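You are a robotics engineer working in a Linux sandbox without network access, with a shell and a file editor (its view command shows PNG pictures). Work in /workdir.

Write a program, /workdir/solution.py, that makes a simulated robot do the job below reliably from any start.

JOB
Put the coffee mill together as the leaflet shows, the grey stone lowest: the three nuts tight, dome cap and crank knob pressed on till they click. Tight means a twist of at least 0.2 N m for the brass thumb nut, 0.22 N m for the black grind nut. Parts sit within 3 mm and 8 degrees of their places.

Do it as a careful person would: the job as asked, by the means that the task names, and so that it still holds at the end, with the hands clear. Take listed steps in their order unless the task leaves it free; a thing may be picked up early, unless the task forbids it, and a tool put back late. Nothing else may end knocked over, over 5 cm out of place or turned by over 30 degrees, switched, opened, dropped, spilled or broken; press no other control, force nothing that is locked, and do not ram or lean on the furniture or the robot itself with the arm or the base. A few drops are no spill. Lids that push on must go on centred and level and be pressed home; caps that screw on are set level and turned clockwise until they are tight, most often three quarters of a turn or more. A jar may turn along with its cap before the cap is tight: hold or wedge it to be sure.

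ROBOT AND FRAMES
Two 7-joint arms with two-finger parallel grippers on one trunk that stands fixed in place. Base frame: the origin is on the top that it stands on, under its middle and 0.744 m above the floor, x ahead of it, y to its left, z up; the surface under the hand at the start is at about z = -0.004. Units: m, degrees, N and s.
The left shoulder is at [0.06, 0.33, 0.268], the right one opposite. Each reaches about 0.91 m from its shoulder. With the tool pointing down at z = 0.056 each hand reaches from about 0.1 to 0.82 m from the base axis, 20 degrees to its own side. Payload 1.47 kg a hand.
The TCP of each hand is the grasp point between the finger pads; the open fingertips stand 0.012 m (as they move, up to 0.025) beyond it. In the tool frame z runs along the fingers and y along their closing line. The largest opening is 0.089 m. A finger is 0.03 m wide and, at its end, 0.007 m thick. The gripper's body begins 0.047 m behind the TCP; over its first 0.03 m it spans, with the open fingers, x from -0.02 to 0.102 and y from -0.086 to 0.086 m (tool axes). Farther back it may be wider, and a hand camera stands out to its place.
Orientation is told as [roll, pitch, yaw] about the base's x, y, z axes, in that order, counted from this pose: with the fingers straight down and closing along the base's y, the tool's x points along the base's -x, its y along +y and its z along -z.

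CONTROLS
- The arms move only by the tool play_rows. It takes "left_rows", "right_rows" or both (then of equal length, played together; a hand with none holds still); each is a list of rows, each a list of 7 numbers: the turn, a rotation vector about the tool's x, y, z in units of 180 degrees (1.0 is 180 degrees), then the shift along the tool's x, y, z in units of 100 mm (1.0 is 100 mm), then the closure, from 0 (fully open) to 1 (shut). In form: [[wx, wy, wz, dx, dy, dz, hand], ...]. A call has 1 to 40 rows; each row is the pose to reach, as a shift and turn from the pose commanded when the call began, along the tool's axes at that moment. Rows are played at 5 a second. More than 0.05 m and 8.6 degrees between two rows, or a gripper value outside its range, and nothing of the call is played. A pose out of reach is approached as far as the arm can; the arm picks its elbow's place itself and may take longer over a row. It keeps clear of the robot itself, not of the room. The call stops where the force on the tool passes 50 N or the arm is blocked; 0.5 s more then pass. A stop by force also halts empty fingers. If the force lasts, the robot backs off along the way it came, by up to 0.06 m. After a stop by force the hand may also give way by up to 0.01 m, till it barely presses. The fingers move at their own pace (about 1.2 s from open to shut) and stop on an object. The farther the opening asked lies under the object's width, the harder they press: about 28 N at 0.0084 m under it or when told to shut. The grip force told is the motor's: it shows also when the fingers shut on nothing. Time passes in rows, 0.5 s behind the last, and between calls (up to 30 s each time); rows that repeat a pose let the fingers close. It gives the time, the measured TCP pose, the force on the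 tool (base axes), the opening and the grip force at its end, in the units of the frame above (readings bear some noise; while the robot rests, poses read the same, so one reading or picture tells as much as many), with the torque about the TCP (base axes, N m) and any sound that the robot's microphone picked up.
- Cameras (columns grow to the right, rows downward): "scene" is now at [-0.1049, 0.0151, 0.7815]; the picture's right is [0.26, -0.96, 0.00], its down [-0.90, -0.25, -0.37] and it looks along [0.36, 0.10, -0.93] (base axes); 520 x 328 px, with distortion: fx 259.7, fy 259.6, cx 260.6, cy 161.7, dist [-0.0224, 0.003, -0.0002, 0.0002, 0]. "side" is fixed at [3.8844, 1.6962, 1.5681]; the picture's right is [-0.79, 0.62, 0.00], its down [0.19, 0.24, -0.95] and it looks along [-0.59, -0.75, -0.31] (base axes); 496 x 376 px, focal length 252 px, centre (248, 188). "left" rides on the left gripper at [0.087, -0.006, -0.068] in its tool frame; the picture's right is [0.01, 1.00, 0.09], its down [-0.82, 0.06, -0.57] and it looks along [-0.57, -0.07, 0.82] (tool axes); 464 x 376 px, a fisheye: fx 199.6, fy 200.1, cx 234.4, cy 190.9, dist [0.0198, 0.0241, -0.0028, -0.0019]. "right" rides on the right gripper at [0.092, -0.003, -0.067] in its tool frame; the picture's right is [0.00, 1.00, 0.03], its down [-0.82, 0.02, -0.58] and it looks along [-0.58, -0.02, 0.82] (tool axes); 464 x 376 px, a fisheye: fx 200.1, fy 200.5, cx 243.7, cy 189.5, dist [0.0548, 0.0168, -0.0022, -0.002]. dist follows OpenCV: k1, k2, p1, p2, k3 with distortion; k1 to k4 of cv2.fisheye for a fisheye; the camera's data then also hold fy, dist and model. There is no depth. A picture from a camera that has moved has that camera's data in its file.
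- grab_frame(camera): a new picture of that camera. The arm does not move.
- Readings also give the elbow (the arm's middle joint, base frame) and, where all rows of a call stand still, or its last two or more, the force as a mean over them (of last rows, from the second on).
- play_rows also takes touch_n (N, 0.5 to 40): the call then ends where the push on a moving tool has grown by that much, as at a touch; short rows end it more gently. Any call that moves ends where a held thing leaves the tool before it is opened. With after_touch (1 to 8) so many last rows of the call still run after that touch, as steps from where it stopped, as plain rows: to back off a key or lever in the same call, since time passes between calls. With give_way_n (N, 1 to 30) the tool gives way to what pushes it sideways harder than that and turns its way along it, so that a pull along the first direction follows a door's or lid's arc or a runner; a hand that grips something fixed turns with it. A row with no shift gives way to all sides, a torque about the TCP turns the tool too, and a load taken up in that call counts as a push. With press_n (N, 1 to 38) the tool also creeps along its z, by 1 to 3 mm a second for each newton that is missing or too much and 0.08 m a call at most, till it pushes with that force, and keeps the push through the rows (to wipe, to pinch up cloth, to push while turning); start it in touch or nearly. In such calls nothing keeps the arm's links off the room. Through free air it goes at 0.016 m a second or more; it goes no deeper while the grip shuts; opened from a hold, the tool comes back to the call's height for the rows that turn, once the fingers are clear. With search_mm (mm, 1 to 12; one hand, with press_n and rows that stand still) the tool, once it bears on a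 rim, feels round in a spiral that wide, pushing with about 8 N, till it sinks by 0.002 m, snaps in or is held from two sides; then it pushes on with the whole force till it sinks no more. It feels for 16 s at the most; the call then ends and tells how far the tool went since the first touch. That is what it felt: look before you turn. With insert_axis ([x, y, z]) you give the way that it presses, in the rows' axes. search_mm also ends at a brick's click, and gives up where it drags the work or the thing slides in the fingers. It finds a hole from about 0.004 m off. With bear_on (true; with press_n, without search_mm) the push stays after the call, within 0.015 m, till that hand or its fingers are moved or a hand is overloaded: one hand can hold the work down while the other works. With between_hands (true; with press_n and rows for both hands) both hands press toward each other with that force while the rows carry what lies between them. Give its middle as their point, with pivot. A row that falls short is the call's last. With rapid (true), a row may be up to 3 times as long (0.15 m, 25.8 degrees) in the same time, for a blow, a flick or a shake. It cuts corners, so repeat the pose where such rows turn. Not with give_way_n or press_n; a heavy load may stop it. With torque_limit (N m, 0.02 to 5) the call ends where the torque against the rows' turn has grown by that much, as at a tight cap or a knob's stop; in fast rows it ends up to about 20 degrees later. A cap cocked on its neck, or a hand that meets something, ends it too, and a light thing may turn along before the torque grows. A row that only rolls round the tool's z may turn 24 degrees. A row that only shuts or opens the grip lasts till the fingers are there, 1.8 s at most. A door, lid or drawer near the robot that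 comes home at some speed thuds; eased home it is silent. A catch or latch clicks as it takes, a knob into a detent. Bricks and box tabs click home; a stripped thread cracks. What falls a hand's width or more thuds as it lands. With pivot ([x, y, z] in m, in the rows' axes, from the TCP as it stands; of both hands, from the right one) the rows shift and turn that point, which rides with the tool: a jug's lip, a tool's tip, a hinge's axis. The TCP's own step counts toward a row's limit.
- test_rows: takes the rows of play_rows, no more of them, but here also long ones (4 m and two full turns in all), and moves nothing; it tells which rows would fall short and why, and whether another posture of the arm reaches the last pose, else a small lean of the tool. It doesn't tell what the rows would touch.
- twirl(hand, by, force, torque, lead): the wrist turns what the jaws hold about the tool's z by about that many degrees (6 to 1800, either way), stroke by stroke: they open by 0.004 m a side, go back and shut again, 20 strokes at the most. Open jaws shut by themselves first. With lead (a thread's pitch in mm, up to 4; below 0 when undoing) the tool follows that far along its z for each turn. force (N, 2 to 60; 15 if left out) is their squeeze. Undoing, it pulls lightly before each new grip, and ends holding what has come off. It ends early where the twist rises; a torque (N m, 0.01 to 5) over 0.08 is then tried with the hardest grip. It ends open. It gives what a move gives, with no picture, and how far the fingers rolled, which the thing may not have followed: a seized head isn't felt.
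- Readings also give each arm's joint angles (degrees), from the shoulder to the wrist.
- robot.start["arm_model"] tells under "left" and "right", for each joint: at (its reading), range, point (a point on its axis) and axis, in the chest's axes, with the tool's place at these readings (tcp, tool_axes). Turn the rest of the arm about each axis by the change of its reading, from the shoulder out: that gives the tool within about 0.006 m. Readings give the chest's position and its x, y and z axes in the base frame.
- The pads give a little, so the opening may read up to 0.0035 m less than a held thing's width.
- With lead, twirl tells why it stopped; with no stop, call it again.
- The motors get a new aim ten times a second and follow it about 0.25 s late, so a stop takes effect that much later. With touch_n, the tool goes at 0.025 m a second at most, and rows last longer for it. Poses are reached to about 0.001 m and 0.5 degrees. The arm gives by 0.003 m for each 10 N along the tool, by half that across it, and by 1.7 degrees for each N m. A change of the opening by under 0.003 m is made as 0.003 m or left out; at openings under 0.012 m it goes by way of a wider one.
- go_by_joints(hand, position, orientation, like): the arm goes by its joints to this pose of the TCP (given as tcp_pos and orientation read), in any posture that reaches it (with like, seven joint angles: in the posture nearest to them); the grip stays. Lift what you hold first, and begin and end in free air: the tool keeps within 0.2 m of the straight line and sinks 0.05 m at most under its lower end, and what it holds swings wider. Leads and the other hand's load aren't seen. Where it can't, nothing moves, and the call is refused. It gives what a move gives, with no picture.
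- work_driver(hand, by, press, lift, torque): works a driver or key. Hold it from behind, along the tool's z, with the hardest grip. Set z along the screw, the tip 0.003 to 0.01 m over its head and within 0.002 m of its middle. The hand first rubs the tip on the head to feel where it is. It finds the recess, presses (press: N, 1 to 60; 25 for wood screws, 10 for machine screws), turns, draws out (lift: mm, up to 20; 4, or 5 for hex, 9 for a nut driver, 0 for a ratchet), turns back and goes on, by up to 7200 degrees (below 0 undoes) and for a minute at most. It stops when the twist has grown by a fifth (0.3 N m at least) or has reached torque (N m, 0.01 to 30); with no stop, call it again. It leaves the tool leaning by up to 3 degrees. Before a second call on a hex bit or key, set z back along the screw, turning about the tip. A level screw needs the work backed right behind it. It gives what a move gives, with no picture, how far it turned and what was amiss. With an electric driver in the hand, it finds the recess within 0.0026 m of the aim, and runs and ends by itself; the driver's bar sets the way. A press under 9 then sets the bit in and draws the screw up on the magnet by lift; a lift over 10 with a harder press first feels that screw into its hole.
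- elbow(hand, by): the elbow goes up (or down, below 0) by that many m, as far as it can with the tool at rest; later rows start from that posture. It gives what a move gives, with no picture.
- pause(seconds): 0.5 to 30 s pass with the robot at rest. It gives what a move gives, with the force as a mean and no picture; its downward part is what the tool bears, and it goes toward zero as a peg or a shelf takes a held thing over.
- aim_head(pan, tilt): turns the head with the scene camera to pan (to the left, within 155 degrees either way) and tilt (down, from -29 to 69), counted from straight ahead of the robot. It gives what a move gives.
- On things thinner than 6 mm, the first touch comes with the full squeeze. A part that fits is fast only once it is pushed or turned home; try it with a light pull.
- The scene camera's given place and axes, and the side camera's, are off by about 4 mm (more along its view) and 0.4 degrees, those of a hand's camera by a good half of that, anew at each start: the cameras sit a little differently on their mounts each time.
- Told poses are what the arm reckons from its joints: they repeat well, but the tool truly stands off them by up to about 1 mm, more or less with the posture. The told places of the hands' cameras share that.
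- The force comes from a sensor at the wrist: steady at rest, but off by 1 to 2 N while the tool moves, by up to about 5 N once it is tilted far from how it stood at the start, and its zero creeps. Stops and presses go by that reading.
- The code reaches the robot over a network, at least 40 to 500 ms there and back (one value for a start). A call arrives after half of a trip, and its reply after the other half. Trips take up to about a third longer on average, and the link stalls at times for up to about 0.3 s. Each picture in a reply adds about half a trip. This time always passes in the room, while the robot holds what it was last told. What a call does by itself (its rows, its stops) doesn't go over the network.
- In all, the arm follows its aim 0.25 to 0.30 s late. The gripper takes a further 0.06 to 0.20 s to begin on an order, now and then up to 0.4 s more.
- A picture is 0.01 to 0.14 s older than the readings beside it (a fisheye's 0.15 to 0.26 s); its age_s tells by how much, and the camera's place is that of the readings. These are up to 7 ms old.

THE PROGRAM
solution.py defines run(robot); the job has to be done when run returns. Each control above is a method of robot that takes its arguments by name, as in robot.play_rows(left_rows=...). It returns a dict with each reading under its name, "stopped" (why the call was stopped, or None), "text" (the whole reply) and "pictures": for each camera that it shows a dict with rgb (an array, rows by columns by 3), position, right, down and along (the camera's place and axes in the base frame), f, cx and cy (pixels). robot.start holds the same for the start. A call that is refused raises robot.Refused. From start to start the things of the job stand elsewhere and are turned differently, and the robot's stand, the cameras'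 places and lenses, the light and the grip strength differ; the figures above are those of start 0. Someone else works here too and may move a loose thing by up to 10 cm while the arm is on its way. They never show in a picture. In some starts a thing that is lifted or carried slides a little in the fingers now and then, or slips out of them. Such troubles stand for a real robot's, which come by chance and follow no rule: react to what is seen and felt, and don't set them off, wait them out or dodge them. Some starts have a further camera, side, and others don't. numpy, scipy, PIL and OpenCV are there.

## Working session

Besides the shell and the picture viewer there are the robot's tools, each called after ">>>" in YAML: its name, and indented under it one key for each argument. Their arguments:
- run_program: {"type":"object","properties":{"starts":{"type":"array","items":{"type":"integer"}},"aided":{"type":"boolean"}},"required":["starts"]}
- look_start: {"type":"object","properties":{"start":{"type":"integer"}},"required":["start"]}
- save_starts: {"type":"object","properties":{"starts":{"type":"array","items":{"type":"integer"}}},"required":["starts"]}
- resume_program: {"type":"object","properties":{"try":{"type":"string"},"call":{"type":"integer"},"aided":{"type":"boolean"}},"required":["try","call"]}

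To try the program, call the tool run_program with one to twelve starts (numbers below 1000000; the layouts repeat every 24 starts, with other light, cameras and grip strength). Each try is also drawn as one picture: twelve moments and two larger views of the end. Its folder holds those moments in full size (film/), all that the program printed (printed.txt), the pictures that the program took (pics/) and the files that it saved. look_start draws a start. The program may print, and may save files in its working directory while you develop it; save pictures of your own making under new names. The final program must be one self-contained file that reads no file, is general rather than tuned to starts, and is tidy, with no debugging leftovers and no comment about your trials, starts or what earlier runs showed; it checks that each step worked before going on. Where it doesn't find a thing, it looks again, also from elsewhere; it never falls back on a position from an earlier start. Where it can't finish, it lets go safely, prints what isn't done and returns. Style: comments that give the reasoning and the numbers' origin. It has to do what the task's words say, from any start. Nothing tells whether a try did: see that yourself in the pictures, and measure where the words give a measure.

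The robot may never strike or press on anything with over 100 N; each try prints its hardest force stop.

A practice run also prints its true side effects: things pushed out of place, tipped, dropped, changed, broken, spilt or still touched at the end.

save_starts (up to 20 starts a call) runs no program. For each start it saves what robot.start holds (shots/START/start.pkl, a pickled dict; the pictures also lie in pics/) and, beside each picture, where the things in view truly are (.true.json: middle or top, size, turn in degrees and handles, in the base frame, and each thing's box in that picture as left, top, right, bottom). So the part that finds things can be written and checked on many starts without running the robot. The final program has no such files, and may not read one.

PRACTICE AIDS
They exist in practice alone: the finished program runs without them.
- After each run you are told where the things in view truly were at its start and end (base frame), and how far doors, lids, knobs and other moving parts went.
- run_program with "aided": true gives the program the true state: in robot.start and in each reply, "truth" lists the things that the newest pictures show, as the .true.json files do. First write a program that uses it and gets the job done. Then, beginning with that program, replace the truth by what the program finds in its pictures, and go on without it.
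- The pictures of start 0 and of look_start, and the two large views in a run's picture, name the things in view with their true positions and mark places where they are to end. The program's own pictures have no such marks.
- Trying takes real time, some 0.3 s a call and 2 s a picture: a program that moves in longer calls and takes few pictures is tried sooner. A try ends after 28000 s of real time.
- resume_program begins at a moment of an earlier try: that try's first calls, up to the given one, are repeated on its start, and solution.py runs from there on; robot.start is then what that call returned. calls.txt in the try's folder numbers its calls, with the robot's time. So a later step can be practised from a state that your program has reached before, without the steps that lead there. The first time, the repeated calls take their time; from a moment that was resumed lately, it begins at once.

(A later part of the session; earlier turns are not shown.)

```bash
cd /workdir && cat src/h_find.py
```

```text
from g_world import *  # DEV

# ----------------------------------------------------------------------------
# Finding the parts
# ----------------------------------------------------------------------------

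# A part scores 0.35 to 0.85 where it lies; other things seldom come to 0.3.
WEAK_MATCH, PLAIN_MATCH = 0.22, 0.55


def colour_support(views, shape, pose, offsets, blockers):
    """The share of the shape's surface that has its colour, with the pose moved by each of the offsets."""
    total, count = 0.0, 1.0
    for view in views:
        index = shape.skin_seen(apply(inverse(pose), view.camera[:3, 3]))
        points = apply(pose, shape.skin[index])
        pixels = view.pixels(points)
        # Steel mirrors the light above; its flanks show whatever is around.
        free = view.free(pixels) & ((shape.material[index] != 'steel') | (shape.skin_normal[index] @ pose[2, :3] > 0.9))
        for other, where in blockers:
            free &= ~other.hides(apply(inverse(where), points), apply(inverse(where), view.camera[:3, 3]))
        for material in set(shape.material) - {None}:
            chosen = pixels[free & (shape.material[index] == material)]
            total = total + view.likeness(chosen + view.slides(pose[:3, 3], offsets), material).sum(-1)
            count += len(chosen)
    # From close by, steel may mirror the hand instead of the light; then its edges alone have to do.
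    close = norm(views[-1].camera[:3, 3] - pose[:3, 3]) < 330
    return np.maximum(total / count, 0.37 * (close and 'steel' in shape.material))


def match(*sight, offsets=np.zeros(3), blockers=()):
    """How well pictures show a shape at a pose, by its edges and its colour."""
    return np.maximum(outline_support(*sight, offsets, blockers), 0) * colour_support(*sight, offsets, blockers)


def evidence(views, shape, pose, blockers):
    """Ranks the poses of one part. Unlike its match, this grows with each further edge that a pose
    explains; an edge speaks against the pose where it has less support than comes about by chance."""
    length = sum(trace_posed(view, shape, pose, blockers).weights.sum() for view in views)
    return (outline_support(views, shape, pose, blockers=blockers) - 0.25) * length


def refine(views, kind, pose, spread=3.0, blockers=(), askew=False):
    """Fits a part's place and turn to the edges in the pictures; if it lies askew, its height and tilt too."""
    middle = Part(kind, pose).middle

    def posed(q):
        x, y, yaw, z, roll, pitch = np.pad(q, (0, 6 - len(q)))
        return shift(*middle + [x, y, z]) @ turn(roll, pitch, yaw) @ shift(*-middle) @ pose

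    def sights(q):
        return [(view, kind.shape, inverse(view.camera) @ posed(q),
                 [(other, inverse(view.camera) @ where) for other, where in blockers]) for view in views]

    turns = kind.period or 5 < lean_of(pose) < 175
    spreads = np.array([1, 1, 3 if turns else 0.001] + [1, 3, 3] * askew) * spread
    return posed(fit(sights, spreads, (4, 3) * askew + (3, 2, 1.5, 1.5)))


def knob_outward(views, shape, pose):
    """Only the brass knob tells the drawer's ends apart. Where the knob would be hidden, nothing speaks against it."""
    def evidence(pose):
        total = 0.0
        for view in views:
            index = shape.skin_seen(apply(inverse(pose), view.camera[:3, 3]))
            pixels = view.pixels(apply(pose, shape.skin[index[shape.material[index] == 'brass']]))
            total += (view.likeness(pixels, 'brass') - 0.5 * view.likeness(pixels, 'table') - 0.1) @ view.free(pixels)
        return total

    return max(pose, pose @ turn(z=180), key=evidence)


def locate(views, world, kind, spot, rest, askew=False):
    """The part's best (match, pose) close to a spot, lying at the given rest or askew from that."""
    views = nearest_views([view for view in views if world.shows(view, spot[None] + UP * 8)[0]], spot, 3)
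    if not views:
        return 0.0, None
    step = np.clip(norm(views[0].camera[:3, 3] - spot) / 140, 1.5, 3)  # 1.5 pixels
    radius = norm(apply(kind.resting(rest), kind.shape.points)[:, :2]).max()
    line = np.arange(-1, 1.01, step / max(12, radius / 3)) * max(12, radius / 3)
    offsets = np.stack(np.meshgrid(line, line, 0.0), axis=-1).reshape(-1, 3)
    heights, leans = world.support(spot + offsets), [np.eye(4)]
    if askew:  # it may lean on any of the surfaces, lie on a flat part, or have fallen down the spindle
        leans += [turn(*heading(angle) * 17) for angle in range(0, 360, 90)]
        heights = np.round([*heights, heights.min() + 8, world.table_z + kind.seat])
        levels = {height: offsets for height in heights if height < max(spot[2], heights.min()) + 10}
    else:  # it can overhang the edge of what it lies on, but not reach into something beside it
        fits = world.support(spot + offsets + ring(0.4 * kind.width, 0)[::4, None]).max(0) == heights
        fits |= not fits.any()
        levels = {height: offsets[fits & (heights == height)] for height in set(heights[fits])}
    yaws = np.arange(0, kind.period_at(rest) or 1, np.clip(np.degrees(2.5 * step / radius), 6 + 4 * askew, 15))
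    blockers, tries = world.blockers(spot), []
    for (height, level), yaw, lean in itertools.product(levels.items(), yaws, leans):
        pose = shift(*spot[:2], height) @ turn(z=yaw) @ kind.resting(rest, lean)
        scores = match(views, kind.shape, pose, offsets=level, blockers=blockers)
        tries.append((scores.max(), shift(*level[scores.argmax()]) @ pose))
    poses = [refine(views, kind, pose, 3.0, blockers, askew) for _, pose in sorted(tries, key=first_item)[-3 - 2 * askew:]]
    if kind.name == 'drawer':
        poses = [knob_outward(views, kind.shape, pose) for pose in poses]
    return max(((match(views, kind.shape, pose, blockers=blockers), pose) for pose in poses
                if not world.has_already(kind.shape, pose)), key=first_item, default=(0.0, None))


def examine(views, world, kind, spot, rests, fallen):
    """The part's (match, pose) from close pictures. Only a part that has fallen can lie askew."""
    blockers, tries = world.blockers(spot), []
    for rest, askew in itertools.product(rests, {False, fallen}):
        _, pose = locate(views, world, kind, spot, rest, askew)
        if pose is not None and (not askew or world.askew(Part(kind, pose))):
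            odds = 0.8 if askew else 1.0 if fallen or rest == kind.rests[0] else 0.7
            tries.append((evidence(views, kind.shape, pose, blockers) * odds, pose))
    L.tries = tries  # DEV
    if not tries:
        return 0.0, None
    _, pose = max(tries, key=first_item)
    # The arm's postures disagree by a millimetre or two, which shows from so close.
    scores = [match([view], kind.shape, refine([view], kind, pose, 1.5, blockers), blockers=blockers) for view in views]
    return np.mean(sorted(scores)[-2:]), pose


def hold_seen(view, kind, hold):
    """The tool's pose in a held part's frame as the picture shows it. The fingers fix the part
    along their closing line; it can only slide along their faces and swing about that line."""
    held = inverse(hold)
    pinch = shift(z=fingertip(kind.span(hold)) - 5)

    def posed(q):
        return shift(q[0], 0, q[1]) @ pinch @ turn(y=q[2]) @ inverse(pinch) @ held @ turn(z=q[3])

    def odds(q):  # a part rather slides down than aside
        return 1 - norm(view.tool[:2, ::2] @ q[:2]) / 80 - abs(q[2]) / 120

    def score(q):
        return outline_support([view], kind.shape, view.tool @ posed(q)) * odds(q)

    def fitted(guess, spread):
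        return guess + fit(lambda q: [(view, kind.shape, inverse(view.arm.mount) @ posed(guess + q), ())], spread)

    # Only a big part shows its tilt and turn well enough to improve on how it lay.
    steady = np.zeros(4)
    if np.ptp(kind.shape.points, axis=0).max() > 42:
        steady = fitted(steady, (0.3, 0.3, 1.5, 1.5 if kind.period else 0.001))
    nudges = np.stack(np.meshgrid([-1, 0, 1], 0.0, [-1, 0, 1]), axis=-1).reshape(-1, 3)
    tries = []
    for guess in itertools.product(range(-6, 7, 3), range(-3, 13, 3), range(-20, 21, 4), [0]):
        scores = outline_support([view], kind.shape, view.tool @ posed(guess), nudges @ view.tool[:3, :3].T)
        guess += np.r_[nudges[scores.argmax(), ::2], 0, 0]
        tries.append((scores.max() * odds(guess), guess))
    slid = max((fitted(guess, (0.5, 0.5, 2, 2 if kind.period else 0.001))
                for _, guess in sorted(tries, key=first_item)[-4:]), key=score)
    log('inhand', kind.name, round(score(np.zeros(4)), 2), steady, round(score(steady), 2), slid, round(score(slid), 2))  # DEV
    return inverse(posed(slid if score(slid) > score(steady) + 0.1 else steady))


def likely_spots(views, world, kind, rest, points, vacant, shown):
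    """Spots where the part's colour fills its width, the likeliest first. In turn those are
    taken where that colour ends at its rim, and those that differ from what is round them."""
    skin = apply(kind.resting(rest), kind.shape.skin[kind.shape.skin_seen(kind.resting(rest)[2, :3] * 1e4)])
    tops = points[world.table] + UP * np.median(skin[:, 2])
    likeness, colour = np.zeros(vacant.shape), np.zeros(points.shape)
    colour[world.table] = mosaic(views, tops, None, shown).T * [1, 1, 0.5]
    for tint in ('brass', 'lit brass') if kind.shape.material[0] == 'brass' else kind.shape.material[:1]:
        likeness[world.table] += mosaic(views, tops, tint, shown)
    spun = np.vstack([apply(turn(z=yaw), skin[norm(skin[:, :2]) < 0.55 * kind.width]) for yaw in range(0, 360, 10)])
    core = np.histogram2d(*spun[:, :2].T, bins=(np.arange(-14, 16) - 0.5) * COARSE)[0] / len(spun)

    middle, reach = cv2.filter2D(colour, -1, core), 0.55 * kind.width / COARSE + 2.5
    contrast = np.sort([norm(middle - np.roll(colour, (reach * heading(angle)[:2]).round().astype(int), (0, 1)))
                        for angle in range(0, 360, 20)], axis=0)[:4].mean(0)
    blobs = cv2.filter2D(likeness, -1, core) * contrast / (contrast + 0.3)

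    for height in np.unique(points[vacant, 2]):  # it has to stand out from what it lies on
        level = points[..., 2] == height
        likeness[level] -= np.median(likeness[level & vacant]) * (np.count_nonzero(level) > 200)
    rim = (ndimage.binary_dilation(core, disc(3)) & ~ndimage.binary_dilation(core, disc(2))).astype(np.uint8)
    # The rim's brightest point counts too, so that lines such as the table's edge drop out.
    patches = (cv2.filter2D(likeness, -1, core - 0.3 * rim / rim.sum())
               - 0.5 * cv2.dilate(cv2.filter2D(likeness, -1, core), rim))

    for heat in itertools.cycle((patches, blobs)):
        spot = points[np.unravel_index((heat * vacant).argmax(), heat.shape)]
        vacant = vacant & (norm(points[..., :2] - spot[:2]) > max(20, kind.width * 0.6))
        yield spot


def search(views, world, kind, near=None, wrong=(), askew=False):
    """The part's best (match, pose) where no other part is known to be; near: (point, radius)."""
    points = grid()
    points[..., 2] = world.support(points)
    vacant = world.table & (world.fixed[cells(world.fixed, points)] < points[..., 2] + (50 if askew else 8))
    taken = np.full(vacant.shape, world.NOTHING)
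    for part in [*world.loose, *wrong]:
        if part.pose is not None:
            draw(taken, part.kind.shape.corners, shift(z=-7 * (askew and part not in wrong)) @ part.pose)
    vacant &= cv2.dilate(taken, disc(1)) < world.table_z
    if near is not None:
        vacant &= norm(points[..., :2] - near[0][:2]) < near[1]
    shown = [world.shows(view, points[world.table] + UP * 8) for view in views]
    best = 0.0, None
    for rest in kind.rests:
        spots, usual = likely_spots(views, world, kind, rest, points, vacant, shown), rest == kind.rests[0]
        for count, spot in zip(range((16 if usual else 6) // (1 + askew)), spots):
            if best[0] > PLAIN_MATCH - 0.02 * count:  # the less likely the spots, the sooner content
                break
            score, pose = locate(views, world, kind, spot, rest, askew)
            score *= 1.0 if usual else 0.8
            if score > best[0] and vacant[cells(vacant, Part(kind, pose).middle)]:
                best = score, pose
    return best
```

```bash
cd /workdir && cat src/e_parts.py | sed -n 1,150p; grep -n "sleeve" runs/034_start185/log.txt | head -20 | cut -c1-200
```

```text
from d_arm import *  # DEV

# ----------------------------------------------------------------------------
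# The mill and its parts. Sizes were measured in close pictures; all of them share
# one scale factor, which is found anew on the mill's body.
# ----------------------------------------------------------------------------

# The mill's frame: on the table under the spindle, x to the right and y to the back
# as seen from the drawer's side.
PLATE, DECK, BOSS_TOP, PILLAR_TOP, STUD_TOP, SPINDLE_TOP = 8, 60, 76, 96.3, 113.6, 192
STUD_X, FRONT = 68, -49.5


def on_front(half_width, z0, z1):
    return np.array([[-half_width, FRONT, z0], [half_width, FRONT, z0],
                     [half_width, FRONT, z1], [-half_width, FRONT, z1]])


BODY = Shape(
    [(box(-105, 105, -100, 60, 0, PLATE), 'dark'), (box(-84.8, 84.8, FRONT, -FRONT, PLATE, DECK), 'dark'),
     (box(-5.5, 5.5, -5.5, 5.5, DECK, BOSS_TOP), None), (rod(2.5, BOSS_TOP, SPINDLE_TOP), None)]
    + [(rod(7.9, DECK, PILLAR_TOP, x), None) for x in (STUD_X, -STUD_X)]
    + [(rod(2.2, PILLAR_TOP, STUD_TOP, x), None) for x in (STUD_X, -STUD_X)],
    [(on_front(55.6, 44.9, 57.4), None), (on_front(29.3, PLATE, 44.8), None)]
    + [(ring(2.9, 9.7, x, y), None) for x in (96, -96) for y in (48, -88)], spacing=4)

BOARD = Shape([(box(-125, 125, -40, 40, 0, 8), 'wood'), (box(-54, -46, -24, 24, 8, 16), 'wood'),
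               (rod(2.3, 8, 26, x=-100), 'wood')], spacing=6)
ON_BOARD = {'sleeve': -100, 'washer': -50}  # the peg and the rib are meant for these, so they are sought there first


def flat(outline):
    """The same mark, facing down."""
    return outline[::-1]


def bored(solids, hole, height, spacing=2.0):
    """A shape with a hole through it, given by its outline at z = 0."""
    return Shape(solids, [(hole + UP * height, None), (flat(hole), None)], spacing)


def drawer_knob(points):
    return apply(shift(z=19) @ turn(x=90), points)


@dataclass(eq=False)
class Kind:
    """A sort of part. Its frame is at its foot, on the axis that it is mounted by."""
    name: str
    shape: Shape
    width: float  # between the fingers
    hold: float  # the fingertips' height above its foot
    seat: float  # its foot's height in the finished mill
    period: float = 0  # the turn about z after which it looks the same; 0 for a round part
    rests: tuple = (0,)  # the angles about its y at which it can lie still, the usual one first
    sides: tuple = tuple(range(0, 360, 15))  # where the hand's camera may be
    tilts: tuple = (0,)  # of the hand while mounting it; the spindle is longer than the fingers
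    short: float = 0  # how far above its seat it is let go, to be screwed or pressed down, or to fall
    length: float = 0  # between the fingers along its y, where that is not its width

    @property
    def height(self):
        return self.shape.points[:, 2].max()

    def scaled(self, factor):
        return replace(self, shape=self.shape.scaled(factor), width=self.width * factor,
                       hold=self.hold * factor, seat=self.seat * factor, length=self.length * factor)

    def span(self, hold):
        """Its size between the fingers, for the tool's pose in its frame."""
        return (self.width, self.length or self.width, self.height)[np.abs(hold[:3, 1]).argmax()]

    def period_at(self, rest):
        """On its side, a part with like ends looks the same after half a turn."""
        return self.period if rest % 180 == 0 else 360 if 180 in self.rests else 180

    def resting(self, rest, lean=np.eye(4)):
        """Its pose when it lies with its middle over the origin of a level surface."""
        pose = lean @ turn(y=rest) @ shift(z=-self.height / 2)
        return shift(z=-apply(pose, self.shape.points)[:, 2].min()) @ pose


@dataclass(eq=False)
class Part:
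    kind: Kind
    pose: np.ndarray = None  # None while it is not known where the part lies
    last_seen: np.ndarray = None  # where to look for it first
    hard_to_see: bool = False  # it did not show from its grasp, but from other sides it was still there

    @property
    def middle(self):
        return apply(self.pose, UP * self.kind.height / 2)

    def settle(self, height):
        """Lets it come to rest on a level surface."""
        yaw = azimuth(self.pose[:3, 1]) - 90
        self.pose = shift(*self.middle[:2], height) @ turn(z=yaw) @ self.kind.resting(self.rest)

    @property
    def rest(self):
        lean = np.copysign(lean_of(self.pose), -self.pose[2, 0])
        return min(self.kind.rests, key=lambda rest: (abs(abs(rest) - abs(lean)), abs(rest - lean)))


SQUARE_HOLE, ROUND_HOLE = square(12.6, 0), ring(3.1, 0)
DRAWER_HALF, DRAWER_KNOB, CRANK_PIN, PIN_TOP = 38.3, 58.3, 76, 21

THUMB_NUT = Kind('thumb nut', bored([(rod(12.2, 5, 15), 'brass'), (rod(8, 0, 5), None)], ROUND_HOLE, 15),
                 width=24.8, hold=5, seat=98.5, rests=(0, 90, 180), short=5.5)

# In the leaflet's order.
KINDS = (
    Kind('drawer', Shape([(box(-28.2, 28.2, -DRAWER_HALF, DRAWER_HALF, 0, 33), 'wood'),
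                          (drawer_knob(rod(3.5, DRAWER_HALF, 48)), None),
                          (drawer_knob(lathe((3.5, 46.5), (8, 50), (8, 55), (4, DRAWER_KNOB))), 'brass')],
                         [(rectangle(-24.3, 24.3, -34.4, 34.4, 33), 'wood')], 3),
         width=56.4, length=2 * DRAWER_HALF, hold=12, seat=PLATE, period=360,
         rests=(0, 90, -90, 180), sides=(90, 270), tilts=(0, -25)),
    Kind('grey stone', bored([(rod(24.1, 0, 16), 'grey')], SQUARE_HOLE, 16),
         width=48.2, hold=4, seat=DECK, period=90, tilts=(33,)),
    Kind('sleeve', bored([(box(-5.6, 5.6, -5.6, 5.6, 0, 77), 'steel')], ROUND_HOLE, 77),
         width=11.5, hold=57, seat=BOSS_TOP, period=90, rests=(0, 90), sides=(0, 90, 180, 270)),
    Kind('white stone', bored([(rod(24.1, 0, 16), 'white')], SQUARE_HOLE, 16),
         width=48.2, hold=4, seat=BOSS_TOP, period=90, tilts=(33,)),
    Kind('casing', Shape([(rod(28.6, 0, 36), 'brass')], [(ring(24.9, 36), None)]),
         width=57.2, hold=20, seat=DECK, rests=(0, 90), tilts=(33,)),
    Kind('hopper', Shape([(box(-80.2, 80.2, -28.5, 28.5, 0, 2.5), 'copper'),
                          (lathe((20, 2.5), (25.3, 19), (28.2, 36)), 'copper')],
                         [(ring(26.3, 36), None)] + [(ring(3.9, 2.5, x), None) for x in (STUD_X, -STUD_X)]),
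         width=55.2, hold=29, seat=96, period=180, sides=tuple(range(0, 360, 36)), tilts=(33,)),  # ten flats
    THUMB_NUT,
    THUMB_NUT,
    Kind('worm', bored([(rod(10.6, 0, 48), 'steel')], SQUARE_HOLE, 48),
         width=21.2, hold=41, seat=92, period=90, rests=(0, 90)),
    Kind('crank', bored([(rod(15.1, 0, 14), 'brass'), (box(-35.9, -12, -7.3, 7.3, 0, 12), 'brass'),
                         (box(12, 83, -5.1, 5.1, 0, 6.5), 'brass'),
                         (rod(2.8, 6.5, PIN_TOP, x=CRANK_PIN), None)], SQUARE_HOLE, 14),
         width=30.2, hold=2, seat=140, period=360, sides=(0, 180)),
    Kind('washer', Shape([(rod(12, 0, 3), 'steel')], [(ring(3.1, 3), None)], 2),
         width=24, hold=-3, seat=154, tilts=(0, 15, -15, 25, -25), short=6),
    Kind('spacer', bored([(rod(8, 0, 12), 'red')], ROUND_HOLE, 12),
         width=16, hold=2, seat=157, rests=(0, 90)),
    Kind('grind nut', bored([(rod(17.6, 3.5, 13), 'black'), (rod(8, 0, 3.5), None)], ROUND_HOLE, 13),
         width=35.8, hold=2, seat=168.5, rests=(0, 90, 180), short=5),
    Kind('cap', Shape([(lathe((7.9, 0), (7.9, 11.6), (4.3, 16)), 'brass')], [(flat(ROUND_HOLE), None)], 2),
         width=16, hold=3, seat=182.4, rests=(0, 90, 180), short=2),
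    Kind('knob', Shape([(rod(8.5, 0, 18), 'dark'), (lathe((8.5, 18), (14, 28), (14, 33), (8, 38)), 'dark')],
                       [(flat(ROUND_HOLE), None)], 2),
         width=28, hold=20, seat=144.5, rests=(78, 0, 180), short=1),
)
169:seen sleeve 0.36 [ 710. -119.   -2.] err[ 474.59 -192.62  -43.04] yaw 8 lean 90/0
206:guess sleeve 0.09 [230.  68.  41.] err[-4.89 -6.13 -0.2 ] yaw 15 lean 0/0
207:guess sleeve 0.36 [ 710. -119.   -2.] err[ 474.59 -192.62  -43.04] yaw 8 lean 90/0
217:   #290 view 54 right confirm sleeve
218:close sleeve 0.44 [ 721. -105.   -2.] err[ 486.07 -179.1   -43.04] yaw 4 lean 90/0
410:END scale 1.047 drawer [1, -22, 9] -0; grey stone [-1, 0, 60] -0; white stone [-440, -137, 0] -28; sleeve [155, -38, 9] -4; casing [-131, 129, 0] -18; hopper [-258, 230, 0] -21; worm [-250, 11, 0]
```

```bash
cd /workdir && cat crop.py; cat src/devlog.py; cat dev.py | head -70
```

```text
# crop.py RUN:START NAME [views]: crops round the true part
from dev import *
from j_job import *
import sys
ims=[]
for a in sys.argv[1:]:
    run,st,name,*sel=a.split(':'); sel=list(eval('['+sel[0]+']')) if sel else None
    V,arms,w=state(int(run),st,0,sel or range(0,32,2)); w.redraw(); kind=next(k for k in KINDS if k.name==name).scaled(w.scale)
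    t=[t for t in lib0.truth_of(int(st)%24) if NAMES.get(t['name'])==name][0]; pose=true_pose(t,kind); c=Part(kind,pose).middle
    for v in [V[i] for i in sel] if sel else nearest_views([v for v in V[:32:2] if w.shows(v,c[None])[0]],c,3):
        if sel: t=min([t for t in v.d['truth'] if NAMES.get(t['name'])==name] or [t],key=lambda t:norm(np.array(t['centre'])*1000-v.tool[:3,3])); pose=true_pose(t,kind); c=Part(kind,pose).middle
        h=int(max(14,np.ptp(kind.shape.points,axis=0).max()*200/norm(v.camera[:3,3]-c))); p=v.pixels(c).astype(int); q=refine([v],kind,pose,1.0)
        ims.append(label(cv2.resize(np.pad(gam(v.rgb),((h,h),(h,h),(0,0)))[p[1]:p[1]+2*h,p[0]:p[0]+2*h],(190,190),interpolation=cv2.INTER_CUBIC),f'{outline_support([v],kind.shape,q):.2f} {colour_support([v],kind.shape,q,np.zeros(3),()):.2f}'))
wr('v/a.png',tile(ims,min(6,len(ims))))
import pickle, time, numpy as np
np.set_printoptions(suppress=True,linewidth=170,precision=2)
class L: n=0; views=0; tag=''; on=False; t0=time.time(); truth=None; calls=0
def log(*a):
    if L.on:
        with open('log.txt','a') as f: print(*a,file=f)
    else: print(*a)
class Counting:
    def __init__(s,r): s._r=r; s.start=r.start; s.Refused=r.Refused; L.on=True; L.t0=time.time(); L.calls=0; L.views=0
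    def __getattr__(s,n):
        f=getattr(s._r,n)
        def g(**k):
            L.calls+=1; r=f(**k); L.truth=r.get('truth'); return r
        return g
KNOWN=('left','right','clock','chest','head')
def log_call(arm,control,a):
    if control=='pause': return
    r=arm.reply; o={k:(len(v) if k.endswith('rows') else np.round(v,2).tolist() if not isinstance(v,(str,bool)) else v) for k,v in a.items() if k not in('hand','like')}
    extra=[l for l in r['text'].split('\n') if not l.startswith(KNOWN) or l.startswith(('left hand','right hand'))]
    log(f"   #{L.calls} t{r['clock']} r{time.time()-L.t0:.0f} {control} {o} p{arm.tool[:3,3]} o{arm.reading('orientation')} w{arm.opening:.1f} g{arm.reading('grip_force')} F{arm.reading('wrist_force')} T{arm.reading('ft_torque')} j{arm.reading('joint angles').round().astype(int).tolist()}",' | '.join(extra))
def log_view(v):
    if L.on:
        with open('views.pkl','ab') as f:
            pickle.dump(dict(rgb=v.rgb,told=v.told,focal=v.focal,centre=v.centre,dist=v.distortion,opening=v.opening,arm=v.arm.name,told_mount=v.arm.told_mount,mount=v.arm.mount,tag=L.tag,truth=L.truth,call=L.calls),f)
        log(f'   #{L.calls} view {L.views} {v.arm.name} {L.tag}')
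    v.number=L.views; L.views+=1
    return v
NAMES={'grounds drawer':'drawer','grey bed stone':'grey stone','white runner stone':'white stone','square drive sleeve':'sleeve','stone casing':'casing','copper hopper':'hopper','feed worm':'worm','mill crank':'crank','thrust washer':'washer','red spacer':'spacer','brass thumb nut':'thumb nut','black grind nut':'grind nut','dome cap':'cap','crank knob':'knob'}
from a_geom import *
def versus(kind,pose,frame=np.eye(4)):
    T=[t for t in L.truth or [] if NAMES.get(t['name'])==kind.name]
    if not T or pose is None: return ''
    p=kind.shape.points; c=apply(pose,(p.min(0)+p.max(0))/2); t=min(T,key=lambda t:norm(np.array(t['centre'])*1000-c))
    return f"err{(c-np.array(t['centre'])*1000)@frame[:3,:3]} yaw {wrap(azimuth(pose[:3,1])-90-t['yaw'],kind.period or 360):.0f} lean {lean_of(pose):.0f}/{t['tilt']}"
def log_part(what,part,score):
    log(what,part.kind.name,f'{score:.2f}',None if part.pose is None else part.middle.round(),versus(part.kind,part.pose))
def log_held(job,arm,what,old=None):
    part,hold=job.load
    log(what,part.kind.name,f'w{arm.opening-part.kind.width:.1f}',*([versus(part.kind,arm.tool@inverse(hold),arm.tool),'| was',versus(part.kind,arm.tool@inverse(old),arm.tool)] if old is not None else []))
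def log_state(job):
    w=copy.copy(job.world); w.charts=w.ground=w.fixed=None
    log(f'STATE call {L.calls} mounted {len(w.mounted)} t{max(a.reply["clock"] for a in job.arms)} r{time.time()-L.t0:.0f} cpu{time.process_time():.0f}')
    import gzip
    if L.on: pickle.dump((w,[(a.mount,a.mill) for a in job.arms],job.active and job.active.name),gzip.open(f'state{len(w.mounted)}.pkl','wb',1))
def fresh(w):
    from e_parts import KINDS
    for p in w.loose+w.mounted: p.kind=next(k for k in KINDS if k.name==p.kind.name).scaled(w.scale)
def restore(job,Planner):
    import gzip
    if not getattr(L,'resume',None): return False
    job.world,A,act=pickle.load(gzip.open(L.resume))
    fresh(job.world)
    for a,x in zip(job.arms,A):
        a.mount,a.mill=x
        if a.name==act: job.active=a
    job.planner=Planner(job.world,job.arms,job.way_to); job.world.redraw(); return True
def log_end(job):
    if job.world is None: return
    L.tag='end'; w=job.world; T={}
    if 'truth' not in job.robot.start: return
    for t in job.robot.grab_frame(camera='scene')['truth']: T[t['name'],tuple(t['centre'])]=t
    log('END',f'scale {w.scale:.3f}','; '.join(f"{NAMES[t['name']]} {(apply(inverse(w.mill),np.r_[t['centre'][:2],t['foot_top_z'][0]]*1000)/w.scale).round().astype(int).tolist()} {wrap(t['yaw']-azimuth(w.mill[:3,0]),90):.0f}"+(f" T{t['tilt']}" if t['tilt'] else '') for t in T.values() if t['name'] in NAMES))
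import sys; sys.path.insert(0,'/workdir/src'); sys.path.insert(0,'/workdir')
from c_view import *
import pickle, lib0, time
from lib0 import wr,tile
np.set_printoptions(suppress=True,linewidth=170,precision=2)
class FakeArm:
    def __init__(s,p):
        T=np.eye(4); T[:3,:3]=p['R']; T[:3,3]=p['tcp']*1000
        s.told_mount=inverse(T)@View(p).told; s.mount=s.told_mount.copy(); s.opening=88.8
def load(f):
    S=pickle.load(open(f,'rb')); arms={}; V=[]
    for p in S:
        if p['cam'] in('left','right'):
            a=arms.setdefault(p['cam'],FakeArm(p)); a.opening=p['opening']*1000
        else: a=None
        v=View(p,a); v.p=p; V.append(v)
    return V,arms
def gam(im,g=.65): return ((im/255)**g*255).astype(np.uint8)
def overlay(view,items,n=390,pad=1.25,full=False):
    """items: (shape,to_camera,blockers)"""
    tr=[trace(view,*it) for it in items]; px=np.vstack([t.pixels for t in tr]+[np.zeros((0,2))])
    if full or len(px)<2: c=np.array(view.rgb.shape[1::-1])/2; h=c[0]
    else: c=(px.min(0)+px.max(0))/2; h=max((px.max(0)-px.min(0)).max()/2*pad,14)
    k=n/2/h; M=np.array([[k,0,n/2-k*c[0]],[0,k,n/2-k*c[1]]])
    im=gam(cv2.warpAffine(view.rgb,M,(n,n),flags=cv2.INTER_CUBIC))
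    m=cv2.warpAffine(view.valid,M,(n,n),flags=0); im[(m>0)&(cv2.erode(m,np.ones((3,3)))==0)]=(0,0,255)
    for q in px: cv2.circle(im,tuple(((q*k+M[:,2])*16).round().astype(int)),16,(0,255,0),-1,cv2.LINE_AA,4)
    return im
def label(im,t):
    im=np.ascontiguousarray(im)
    for i,l in enumerate(t.split('\n')):
        cv2.putText(im,l,(2,12+13*i),0,0.42,(0,0,0),3); cv2.putText(im,l,(2,12+13*i),0,0.42,(255,255,0),1)
    return im
def fitdims(make,sights,d0,spread,reaches=(4,3,3,2,2,1.5,1.5,1.5)):
    """make(d)->Shape; sights(values,shape); fits dims + pose. dims by edge-normal displacement."""
    names=list(d0); d=np.array([d0[k] for k in names],float); dd0=d.copy(); spread=np.array(spread,float); values=np.zeros(len(spread))
    from scipy.spatial import cKDTree
    for reach in reaches:
        shape=make(**dict(zip(names,d))); D=[]
        for i in range(len(d)):
            e=d.copy(); e[i]+=0.02; s2=make(**dict(zip(names,e)))
            f=lambda s:np.c_[s.edge,np.abs(s.tangent)*30,(s.face_a+s.face_b)*30]
            j=cKDTree(f(s2)).query(f(shape))[1]; m=s2.edge[j]-shape.edge; m-=shape.tangent*(m*shape.tangent).sum(1)[:,None]; m[norm(m)>0.06]=0; D.append(m)
        normal=np.diag(np.r_[spread**-2,np.ones(len(d))/9]); gradient=-np.r_[values/spread**2,(d-dd0)/9]; res=[]
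        nudged=[sights(values+s,shape) for s in np.diag(spread*.01)]
        for k,(view,sh,tc,bl) in enumerate(sights(values,shape)):
            found=trace(view,sh,tc,bl)
            if len(found.index)<4: continue
            offset,strength=nearest_edges(view,found,reach); E=sh.edge[found.index]
            moved=np.array([apply(o[k][2],E) for o in nudged]+[apply(tc,E+m[found.index]) for m in D])
            rates=((view.project(moved)-found.pixels)*found.normals).sum(2).T/np.r_[spread*.01,np.full(len(d),.02)]
            w=found.weights*strength/(1+(offset/(.35*reach))**2)/.16
            normal=normal+rates.T@(rates*w[:,None]); gradient=gradient+rates.T@(w*offset); res.append(np.median(abs(offset[strength>.5])))
        st=np.linalg.solve(normal,gradient); values+=st[:len(values)]; d+=st[len(values):]
    se=np.sqrt(np.diag(np.linalg.inv(normal)))
    print(' pose',values,'res',np.array(res)); print('  ',', '.join(f'{k}={v:.2f}({e:.2f})' for k,v,e in zip(names,d,se[len(values):])))
    return values,dict(zip(names,d))
class A: pass
def loadv(run,sel=None,start="*"):
    import glob
    f=open(glob.glob(f'/workdir/runs/{run:03d}_start{start}/views.pkl')[0],'rb'); V=[]; arms={}; i=-1
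    while True:
        try: d=pickle.load(f); i+=1
        except EOFError: break
        if sel is not None and i not in sel: V.append(None); continue
        a=arms.setdefault(d['arm'],A()); a.name=d['arm']; a.told_mount=d['told_mount']; a.mount=d['mount']; a.opening=d['opening']; T=d['told']
        a.outward=1 if a.name=='left' else -1; a.shoulder=np.array([60,330.*a.outward,268])
        v=View(dict(rgb=d['rgb'],right=T[:3,0],down=T[:3,1],along=T[:3,2],position=T[:3,3]/1000,f=d['focal'][0],fy=d['focal'][1],cx=d['centre'][0],cy=d['centre'][1],dist=d['dist'][:4],model='fisheye'),a); v.d=d; v.number=i; V.append(v)
    return V,arms
def plane(v,P,w,h,res,grid=10):
```

```bash
cd /workdir && python crop.py 34:185:sleeve 34:181:sleeve 33:161:sleeve 34:186:sleeve && grep -h "seen sleeve\|guess sleeve\|seen washer\|guess washer" runs/03[1-4]_*/log.txt | cut -c1-90 | awk '{print $1,$2,$3}' | paste -sd' ' | fold -w 200
```

```text
seen washer 0.86 seen sleeve 0.34 guess sleeve 0.34 seen washer 0.73 seen sleeve 0.45 guess sleeve 0.45 seen washer 0.85 seen sleeve 0.41 guess sleeve 0.41 seen washer 0.66 seen sleeve 0.28 guess slee
ve 0.28 seen washer 0.78 seen sleeve 0.40 guess sleeve 0.40 seen washer 0.85 seen sleeve 0.41 guess sleeve 0.41 seen washer 0.76 seen sleeve 0.39 guess sleeve 0.39 seen washer 0.85 seen sleeve 0.47 gu
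ess sleeve 0.47 seen washer 0.86 seen sleeve 0.42 guess sleeve 0.42 seen washer 0.83 seen sleeve 0.39 guess sleeve 0.33 seen washer 0.84 seen sleeve 0.28 guess sleeve 0.28 guess sleeve 0.32 seen washe
r 0.68 seen sleeve 0.34 guess sleeve 0.34 seen washer 0.82 seen sleeve 0.41 guess sleeve 0.41 seen washer 0.77 seen sleeve 0.39 guess sleeve 0.39 seen washer 0.77 seen sleeve 0.29 guess sleeve 0.29 se
en washer 0.69 seen sleeve 0.36 guess sleeve 0.36 seen washer 0.85 seen sleeve 0.39 guess sleeve 0.39 guess sleeve 0.65 guess washer 0.86 seen washer 0.87 seen sleeve 0.23 guess sleeve 0.09 guess slee
ve 0.23 guess sleeve 0.09 guess sleeve 0.21 guess sleeve 0.16 guess washer 0.74 seen washer 0.82 seen sleeve 0.39 guess sleeve 0.39 guess sleeve 0.50 guess washer 0.84 seen washer 0.78 seen sleeve 0.3
8 guess sleeve 0.38 guess sleeve 0.61 guess washer 0.77 seen washer 0.83 seen sleeve 0.39 guess sleeve 0.39 guess sleeve 0.19 guess washer 0.11 guess washer 0.31 guess washer 0.12 guess washer 0.10 gu
ess washer 0.35 guess washer 0.25 guess washer 0.12 seen washer 0.72 seen sleeve 0.35 guess sleeve 0.35 guess sleeve 0.46 guess washer 0.08 guess washer 0.09 seen washer 0.81 seen sleeve 0.32 guess sl
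eeve 0.32 guess sleeve 0.41 guess washer 0.84 seen washer 0.76 seen sleeve 0.26 guess sleeve 0.26 guess sleeve 0.08 guess sleeve 0.27 guess washer 0.09 guess washer 0.28 seen washer 0.74 seen sleeve 0
.26 guess sleeve 0.26 guess sleeve 0.08 guess sleeve 0.26 guess sleeve 0.13 guess sleeve 0.26 guess sleeve 0.15 guess sleeve 0.32 seen washer 0.88 seen sleeve 0.36 guess sleeve 0.09 guess sleeve 0.36 
seen washer 0.82 seen sleeve 0.46 guess sleeve 0.46 seen washer 0.82 seen sleeve 0.43 guess sleeve 0.43 seen washer 0.84 seen sleeve 0.33 guess sleeve 0.33 seen washer 0.88 seen sleeve 0.38 guess slee
ve 0.38 seen washer 0.80 seen sleeve 0.28 guess sleeve 0.28 seen washer 0.85 seen sleeve 0.36 guess sleeve 0.36
```

View /workdir/v/a.png

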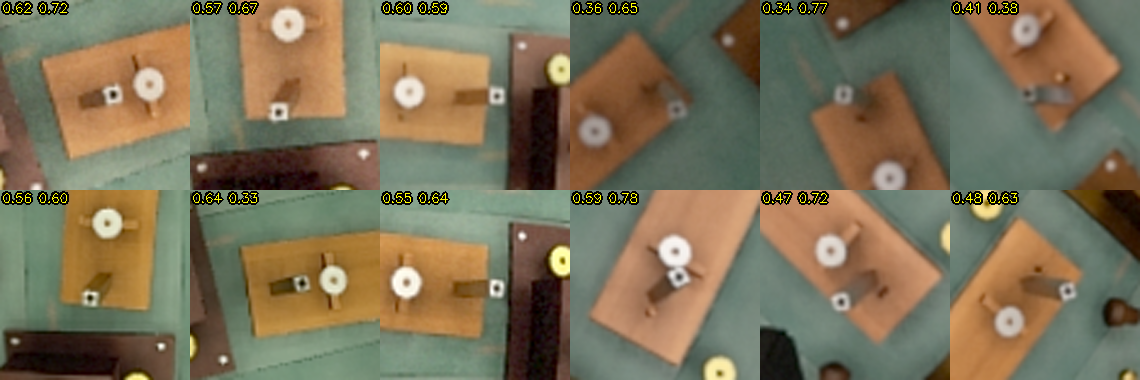

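```bash
cd /workdir && cat src/g_world.py; sed -n 70,120p dev.py | grep -A16 "def state"; cat t1.py
```

```text
from f_scene import *  # DEV

# ----------------------------------------------------------------------------
# What stands where, as maps of height, and ways through it
# ----------------------------------------------------------------------------

FINE = 2.0  # the cell of the height maps
MARGINS = (0, 2, 6, 10, 16, 24)  # there is a map with everything widened by each of these

# The robot's own post and the arms' feet, as its cameras show them.
ROBOT = ([rod(56, 0, 100), box(-130, 20, -42, 42, 0, 150), box(-90, -15, -32, 32, 0, 900)]
         + [solid + [60, y, 0] for y in (330, -330)
            for solid in (box(-90, 77, -62, 62, 0, 1), rod(64, 0, 40), rod(55, 0, 650))])


@lru_cache(maxsize=None)
def hand_points(opening):
    """Points all over the gripper, its camera and the wrist, in the tool frame."""
    # The outer knuckles swing with the fingers' 55 mm links.
    swing = np.degrees(np.arcsin((FULL_OPENING / 2 - 9) / 55) - np.arcsin((opening / 2 - 9) / 55))
    knuckle = apply(shift(0, 35, -91) @ turn(x=swing), np.r_[box(-6, 6, 0, 36, 0, 10), box(-6, 6, 30, 51, 18, 40)])
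    solids = gripper_solids(opening) + [
        knuckle, knuckle * [1, -1, 1], box(-58, -35, -17, 17, -118, -83), box(76, 107, -22, 22, -100, -60),
        np.r_[box(35, 40, -18, 18, -135, -120), box(78, 100, -18, 18, -110, -95)], rod(46, -230, -110)]
    shape = Shape([(solid, None) for solid in solids], spacing=7)
    return np.r_[shape.edge, shape.skin, shape.points]


def empty_hand(*openings):
    return np.vstack([hand_points(opening) for opening in {round(opening) for opening in openings}])


def draw(chart, solids, pose=np.eye(4)):
    """Raises a height map to the tops of convex solids."""
    for solid in solids:
        points = apply(pose, solid)
        corners = np.array(cells(chart, points)[::-1], np.int32).T.copy()
        inside = cv2.fillConvexPoly(np.zeros(chart.shape, np.uint8), cv2.convexHull(corners), 1) > 0
        chart[inside] = np.maximum(chart[inside], points[:, 2].max())
    return chart


class World:
    NOTHING = -50.0  # the height of empty cells; the table itself is checked apart
    TALLEST = 290.0  # the leaflet on its stand
    CARRY_HEIGHT = 45.0  # over the bare table
    LINK = rod(48, -48, -48)[::4]  # the underside of the arm's joints and tubes

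    def __init__(self, views, mill, scale):
        """Starts from pairs of pictures of the whole table."""
        self.mill, self.scale, self.board = mill, scale, None
        self.loose, self.mounted = [], []
        self.table = self._table_top(views[::2])
        self.others = self._other_things(views)
        self.redraw()
        self.others = np.maximum(self.others, np.where(self._unseen(views[::2]), self.TALLEST, self.NOTHING))
        self.redraw()

    @property
    def table_z(self):
        return self.mill[2, 3]

    def _table_top(self, views):
        blue = (mosaic(views, grid(z=self.table_z), 'table') > 0.6).astype(np.uint8)
        labels, _ = ndimage.label(cv2.erode(blue, disc(3)))
        sizes = np.bincount(labels[labels > 0])
        patches = np.argwhere(sizes[labels] > sizes.max() / 10)  # the things on it cut it up
        return cv2.fillConvexPoly(np.zeros_like(blue), cv2.convexHull(patches[:, ::-1].astype(np.int32)), 1) > 0

    def _other_things(self, views):
        """The leaflet, the pot and the like: all that is taller or bulkier than a part."""
        heights = stereo_heights(views)
        known = draw(draw(np.full_like(heights, self.NOTHING), ROBOT), BODY.scaled(self.scale).corners, self.mill)
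        heights[cv2.dilate(known, disc(6)) > 30] = self.NOTHING
        x, y, _ = grid().T
        heights[(np.hypot(x - 60, np.abs(y) - 330).T < 155) & (heights > 130)] = self.NOTHING  # the shoulders' links
        heights = cv2.morphologyEx(heights, cv2.MORPH_CLOSE, disc(2))

        # The leaflet is known by its slope of 60 degrees. Parts lie close by it, so its blurred
        # rim is trimmed where the table shows through; a green pot would vanish that way.
        slopes = np.stack(np.gradient(cv2.GaussianBlur(heights, (0, 0), 1.5), COARSE), axis=-1)
        leaflet = ndimage.binary_opening((heights > 50) & (np.abs(norm(slopes) - 1.8) < 0.8), disc(5))
        downhill, rim = -unit(slopes[leaflet].sum(0)), ndimage.binary_dilation(leaflet, disc(12))
        for _ in range(10):
            tops = [view.pixels(grid(z=heights)[rim]) for view in views[::2]]
            heights[rim] -= 10 * (sum(view.free(pixels) & (view.likeness(pixels, 'table') > 0.8)
                                      for view, pixels in zip(views[::2], tops)) > 1)

        labels, _ = ndimage.label(heights > self.table_z + 60)
        tall = (labels > 0) & ((np.bincount(labels.ravel())[labels] * COARSE ** 2 > 65 ** 2)
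                               | np.isin(labels, labels[heights > self.table_z + 120]))
        # Plain faces leave gaps, which are closed; 10 mm are added for the map's error.
        heights = cv2.morphologyEx(np.where(tall, heights, self.NOTHING), cv2.MORPH_CLOSE, disc(8))
        heights = cv2.dilate(heights, disc(1)) + 10
        # Below 60 mm the things are continued steeply, and the leaflet at its own slope.
        heights = np.maximum(heights, self.table_z + 60 - 4 * COARSE * ndimage.distance_transform_edt(~tall))
        for k in range(10):
            foot = ndimage.shift(tall & rim, k * downhill, order=0)
            heights[foot] = np.maximum(heights[foot], self.table_z + 65 - 1.7 * COARSE * k)
        return heights[cells(heights, grid(FINE))].astype(np.float32)

    def _unseen(self, views):
        """Where a thing might stand, or reach higher, without two pairs having shown it."""
        points = grid(2 * COARSE)
        points[..., 2] = np.maximum(cv2.dilate(self.fixed, disc(8))[cells(self.fixed, points)] + 10, self.table_z + 80)
        count = sum(self.shows(view, points) & in_stereo_range(points - view.camera[:3, 3]) for view in views)
        unseen = ndimage.binary_opening((count < 2) & (points[..., 2] < self.TALLEST), disc(4))
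        return unseen[cells(unseen, grid(FINE))]

    def fixtures(self, without=()):
        """The shapes and poses of what a part may lie on."""
        return ([(BODY.scaled(self.scale), self.mill)]
                + ([(BOARD.scaled(self.scale), self.board)] if self.board is not None else [])
                + [(part.kind.shape, part.pose) for part in self.mounted if part not in without])

    def redraw(self, without=()):
        self.ground = np.full_like(self.others, self.NOTHING)
        for shape, pose in self.fixtures(without):
            draw(self.ground, shape.corners, pose)
        self.fixed = draw(np.maximum(self.ground, self.others), ROBOT)
        chart = self.fixed.copy()
        for part in self.loose:
            if part.pose is not None and part not in without:
                draw(chart, part.kind.shape.corners, part.pose)
        self.charts = [chart]
        for step in np.diff(MARGINS):
            self.charts.append(cv2.dilate(self.charts[-1], disc(int(step / FINE))))

    def support(self, points):
        """The height of the surface under the points."""
        return np.maximum(self.ground[cells(self.ground, points)], self.table_z)

    def askew(self, part):
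        """Whether the part leans on something, rather than resting on a level surface."""
        foot = apply(part.pose, part.kind.shape.points)[:, 2].min()
        return (part.pose[2, :3] @ turn(y=part.rest)[2, :3] < np.cos(np.radians(5))
                or np.abs(foot - self.support(part.middle + ring(2, 0))).min() > 3)

    def has_already(self, shape, pose):
        """Whether a shape at that pose would merely repeat the surface of something that is known."""
        skin = apply(pose, shape.skin[shape.skin_normal @ pose[2, :3] > -0.5])
        known = self.fixtures() + [(part.kind.shape, part.pose) for part in self.loose
                                   if part.pose is not None and part.kind.shape is not shape]
        return any(np.mean(np.abs(other.distance(apply(inverse(where), skin))) < 1.5) > 0.55 for other, where in known)

    def blockers(self, spot):
        """The mill's body, where it is near enough to hide some of a part."""
        return self.fixtures()[:1] if norm(self.mill[:2, 3] - spot[:2]) < 200 else []

    def shows(self, view, points):
        """Which points are in the picture with nothing tall in front of them."""
        shown = view.free(view.pixels(points))
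        for share in np.arange(0.06, 0.95, 0.06):
            ray = points + (view.camera[:3, 3] - points) * share
            shown &= self.fixed[cells(self.fixed, ray)] < ray[..., 2]
        return shown

    def arm_points(self, arm, tool, hand):
        """The hand's points and those of the arm beyond its own shoulder, in the base frame."""
        posture = arm.posture(tool)
        if not posture:
            return apply(tool, hand)
        corner, elbow, wrist = posture[1]
        centres = np.r_[np.linspace(arm.shoulder, corner, 7), np.linspace(elbow, wrist, 8)]
        links = np.r_[(centres[:, None] + self.LINK).reshape(-1, 3), apply(tool, -UP * arm.HAND) + 1.35 * self.LINK]
        return np.r_[apply(tool, hand), links[norm((links - arm.shoulder)[:, :2]) > 90]]

    def depth(self, points, level):
        """How far the points reach down into the things, these widened by MARGINS[level]."""
        return (self.charts[level][cells(self.ground, points)] - points[:, 2]).max()

    def hits(self, points):
        """For each of MARGINS, how many of the points come closer than that to something."""
        index, heights = cells(self.ground, points), points[:, 2]
        return np.array([np.count_nonzero(np.maximum(chart[index], self.table_z) > heights) for chart in self.charts])

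    def floor(self, arm, place, hand, level):
        """The least height at which the hand passes a place."""
        points = self.arm_points(arm, arm.from_polar(*place), hand)
        return place[2] + max(self.depth(points, level) + 25, self.table_z + self.CARRY_HEIGHT - points[:, 2].min())

    def routes(self, arm, start, goal, hand):
        """Ways from above the start to above the goal, each over one hump and
        no higher than needed; those with the widest margin come first."""
        first, last = arm.polar(start), arm.polar(goal)
        for level, detour in itertools.product((5, 3, 1), (None, 430, 330, 530)):
            corners = [first, last]
            if detour:
                corners[1:1] = [np.r_[end[0], detour, end[2:4], max(end[4], -25)] for end in corners]
            way = np.vstack([first, *map(hops, corners, corners[1:])])
            way[:, 2] = min(first[2], last[2])
            legs = [polar_line(*ends, 25) for ends in zip(way, way[1:])]
            legs[0] = legs[0][level == 1:]  # a hand that is too near something has to get away all the same
            needed = [max(self.floor(arm, place, hand, level) for place in leg) for leg in legs]
            needed = np.maximum([first[2], *needed], [*needed, last[2]])
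            way[:, 2] = np.minimum(np.maximum.accumulate(needed), np.maximum.accumulate(needed[::-1])[::-1])
            poses = [shift(z=way[0, 2] - first[2]) @ start] + [arm.from_polar(*place) for place in way[1:]]
            # Raising the hand does not raise the upper arm, so that is checked again.
            if way[:, 2].max() < 520 and all(
                    arm.reaches(pose, 174) and self.depth(self.arm_points(arm, pose, hand[:1]), level) < 0
                    or np.allclose(pose, start) for pose in poses):
                yield poses
def state(run,st,n=0,sel=None):
    import gzip,g_world
    w,X,_=pickle.load(gzip.open(f'/workdir/runs/{run:03d}_start{st}/state{n}.pkl')); V,arms=loadv(run,sel,st)
    for k,x in zip(('left','right'),X):
        if k in arms: arms[k].mount,arms[k].mill=x
    fresh(w)
    return V,arms,w
from dev import *
from h_find import *
import sys
def evaluate(V,W,st,s,show=True):
    T=[t for t in lib0.truth_of(st%24) if t['name'] in NAMES]
    W.loose=[Part(k.scaled(s)) for k in KINDS]; W.redraw(); out=[]
    for p in sorted(W.loose,key=lambda p:-np.prod(np.ptp(p.kind.shape.points,axis=0)[:2])):
        q,p.pose=search(V,W,p.kind)
        if p.pose is None: out.append(p.kind.name+' NONE'); continue
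        tp=[Part(p.kind,true_pose(t,p.kind)) for t in T if NAMES[t['name']]==p.kind.name]
        d=lambda pose:min(norm(Part(p.kind,pose).middle-t.middle) for t in tp)
        t=min(tp,key=lambda t:norm(t.middle-p.middle)); rival=max([r[0] for r in L.results if r[1] is not None and d(r[1])>12]+[0])
        dy=wrap(azimuth(p.pose[:3,1])-azimuth(t.pose[:3,1]),(p.kind.period or 1e-3) if lean_of(t.pose)<20 else 360)
        bad=d(p.pose)>5 or abs(lean_of(p.pose)-lean_of(t.pose))>10 or (abs(dy)>10 and p.kind.period!=90)
        (bad or rival>.6*q or q<.3) and out.append(f"{p.kind.name[:6]} {q*100:.0f}/{rival*100:.0f}"+(f" BAD(d{d(p.pose):.0f} l{lean_of(p.pose):.0f} y{dy:.0f})" if bad else ''))
    print(st,', '.join(out))
def scene(run,st):
    n=32 if run<30 else 36; V,_,W=state(run,st,0,range(n)); return V[:n],W
    import gzip,os
    V,arms=loadv(run,range(32),start=st); V=V[:32]; A_=list(arms.values()); f=f'runs/{run:03d}_start{st}/state0.pkl'
    q,M,s=find_slab(V[::2],BODY,'dark',-4,(15,15,4,5,.04))
    if os.path.exists(f):
        w,X,_=pickle.load(gzip.open(f)); M,s=w.mill,w.scale
        for a,x in zip(A_,X): a.mount,a.mill=x
    else: s=calibrate(nearest_views(V[::2],M[:3,3],8),A_,M,s,{a:{100:-8,104:-6,113:-7.5}[st]+192*s for a in A_}); M=A_[0].mill
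    W=World(V,M,s); W.board=find_board(V[::2],BOARD.scaled(s),W.table_z); W.redraw(); return V,W
if __name__=='__main__':
  for a in sys.argv[1:]:
    run,st=map(int,a.split(':')); t0=time.time(); V,W=scene(run,st); t1=time.time()
    evaluate(V[::2],W,st,W.scale)
```

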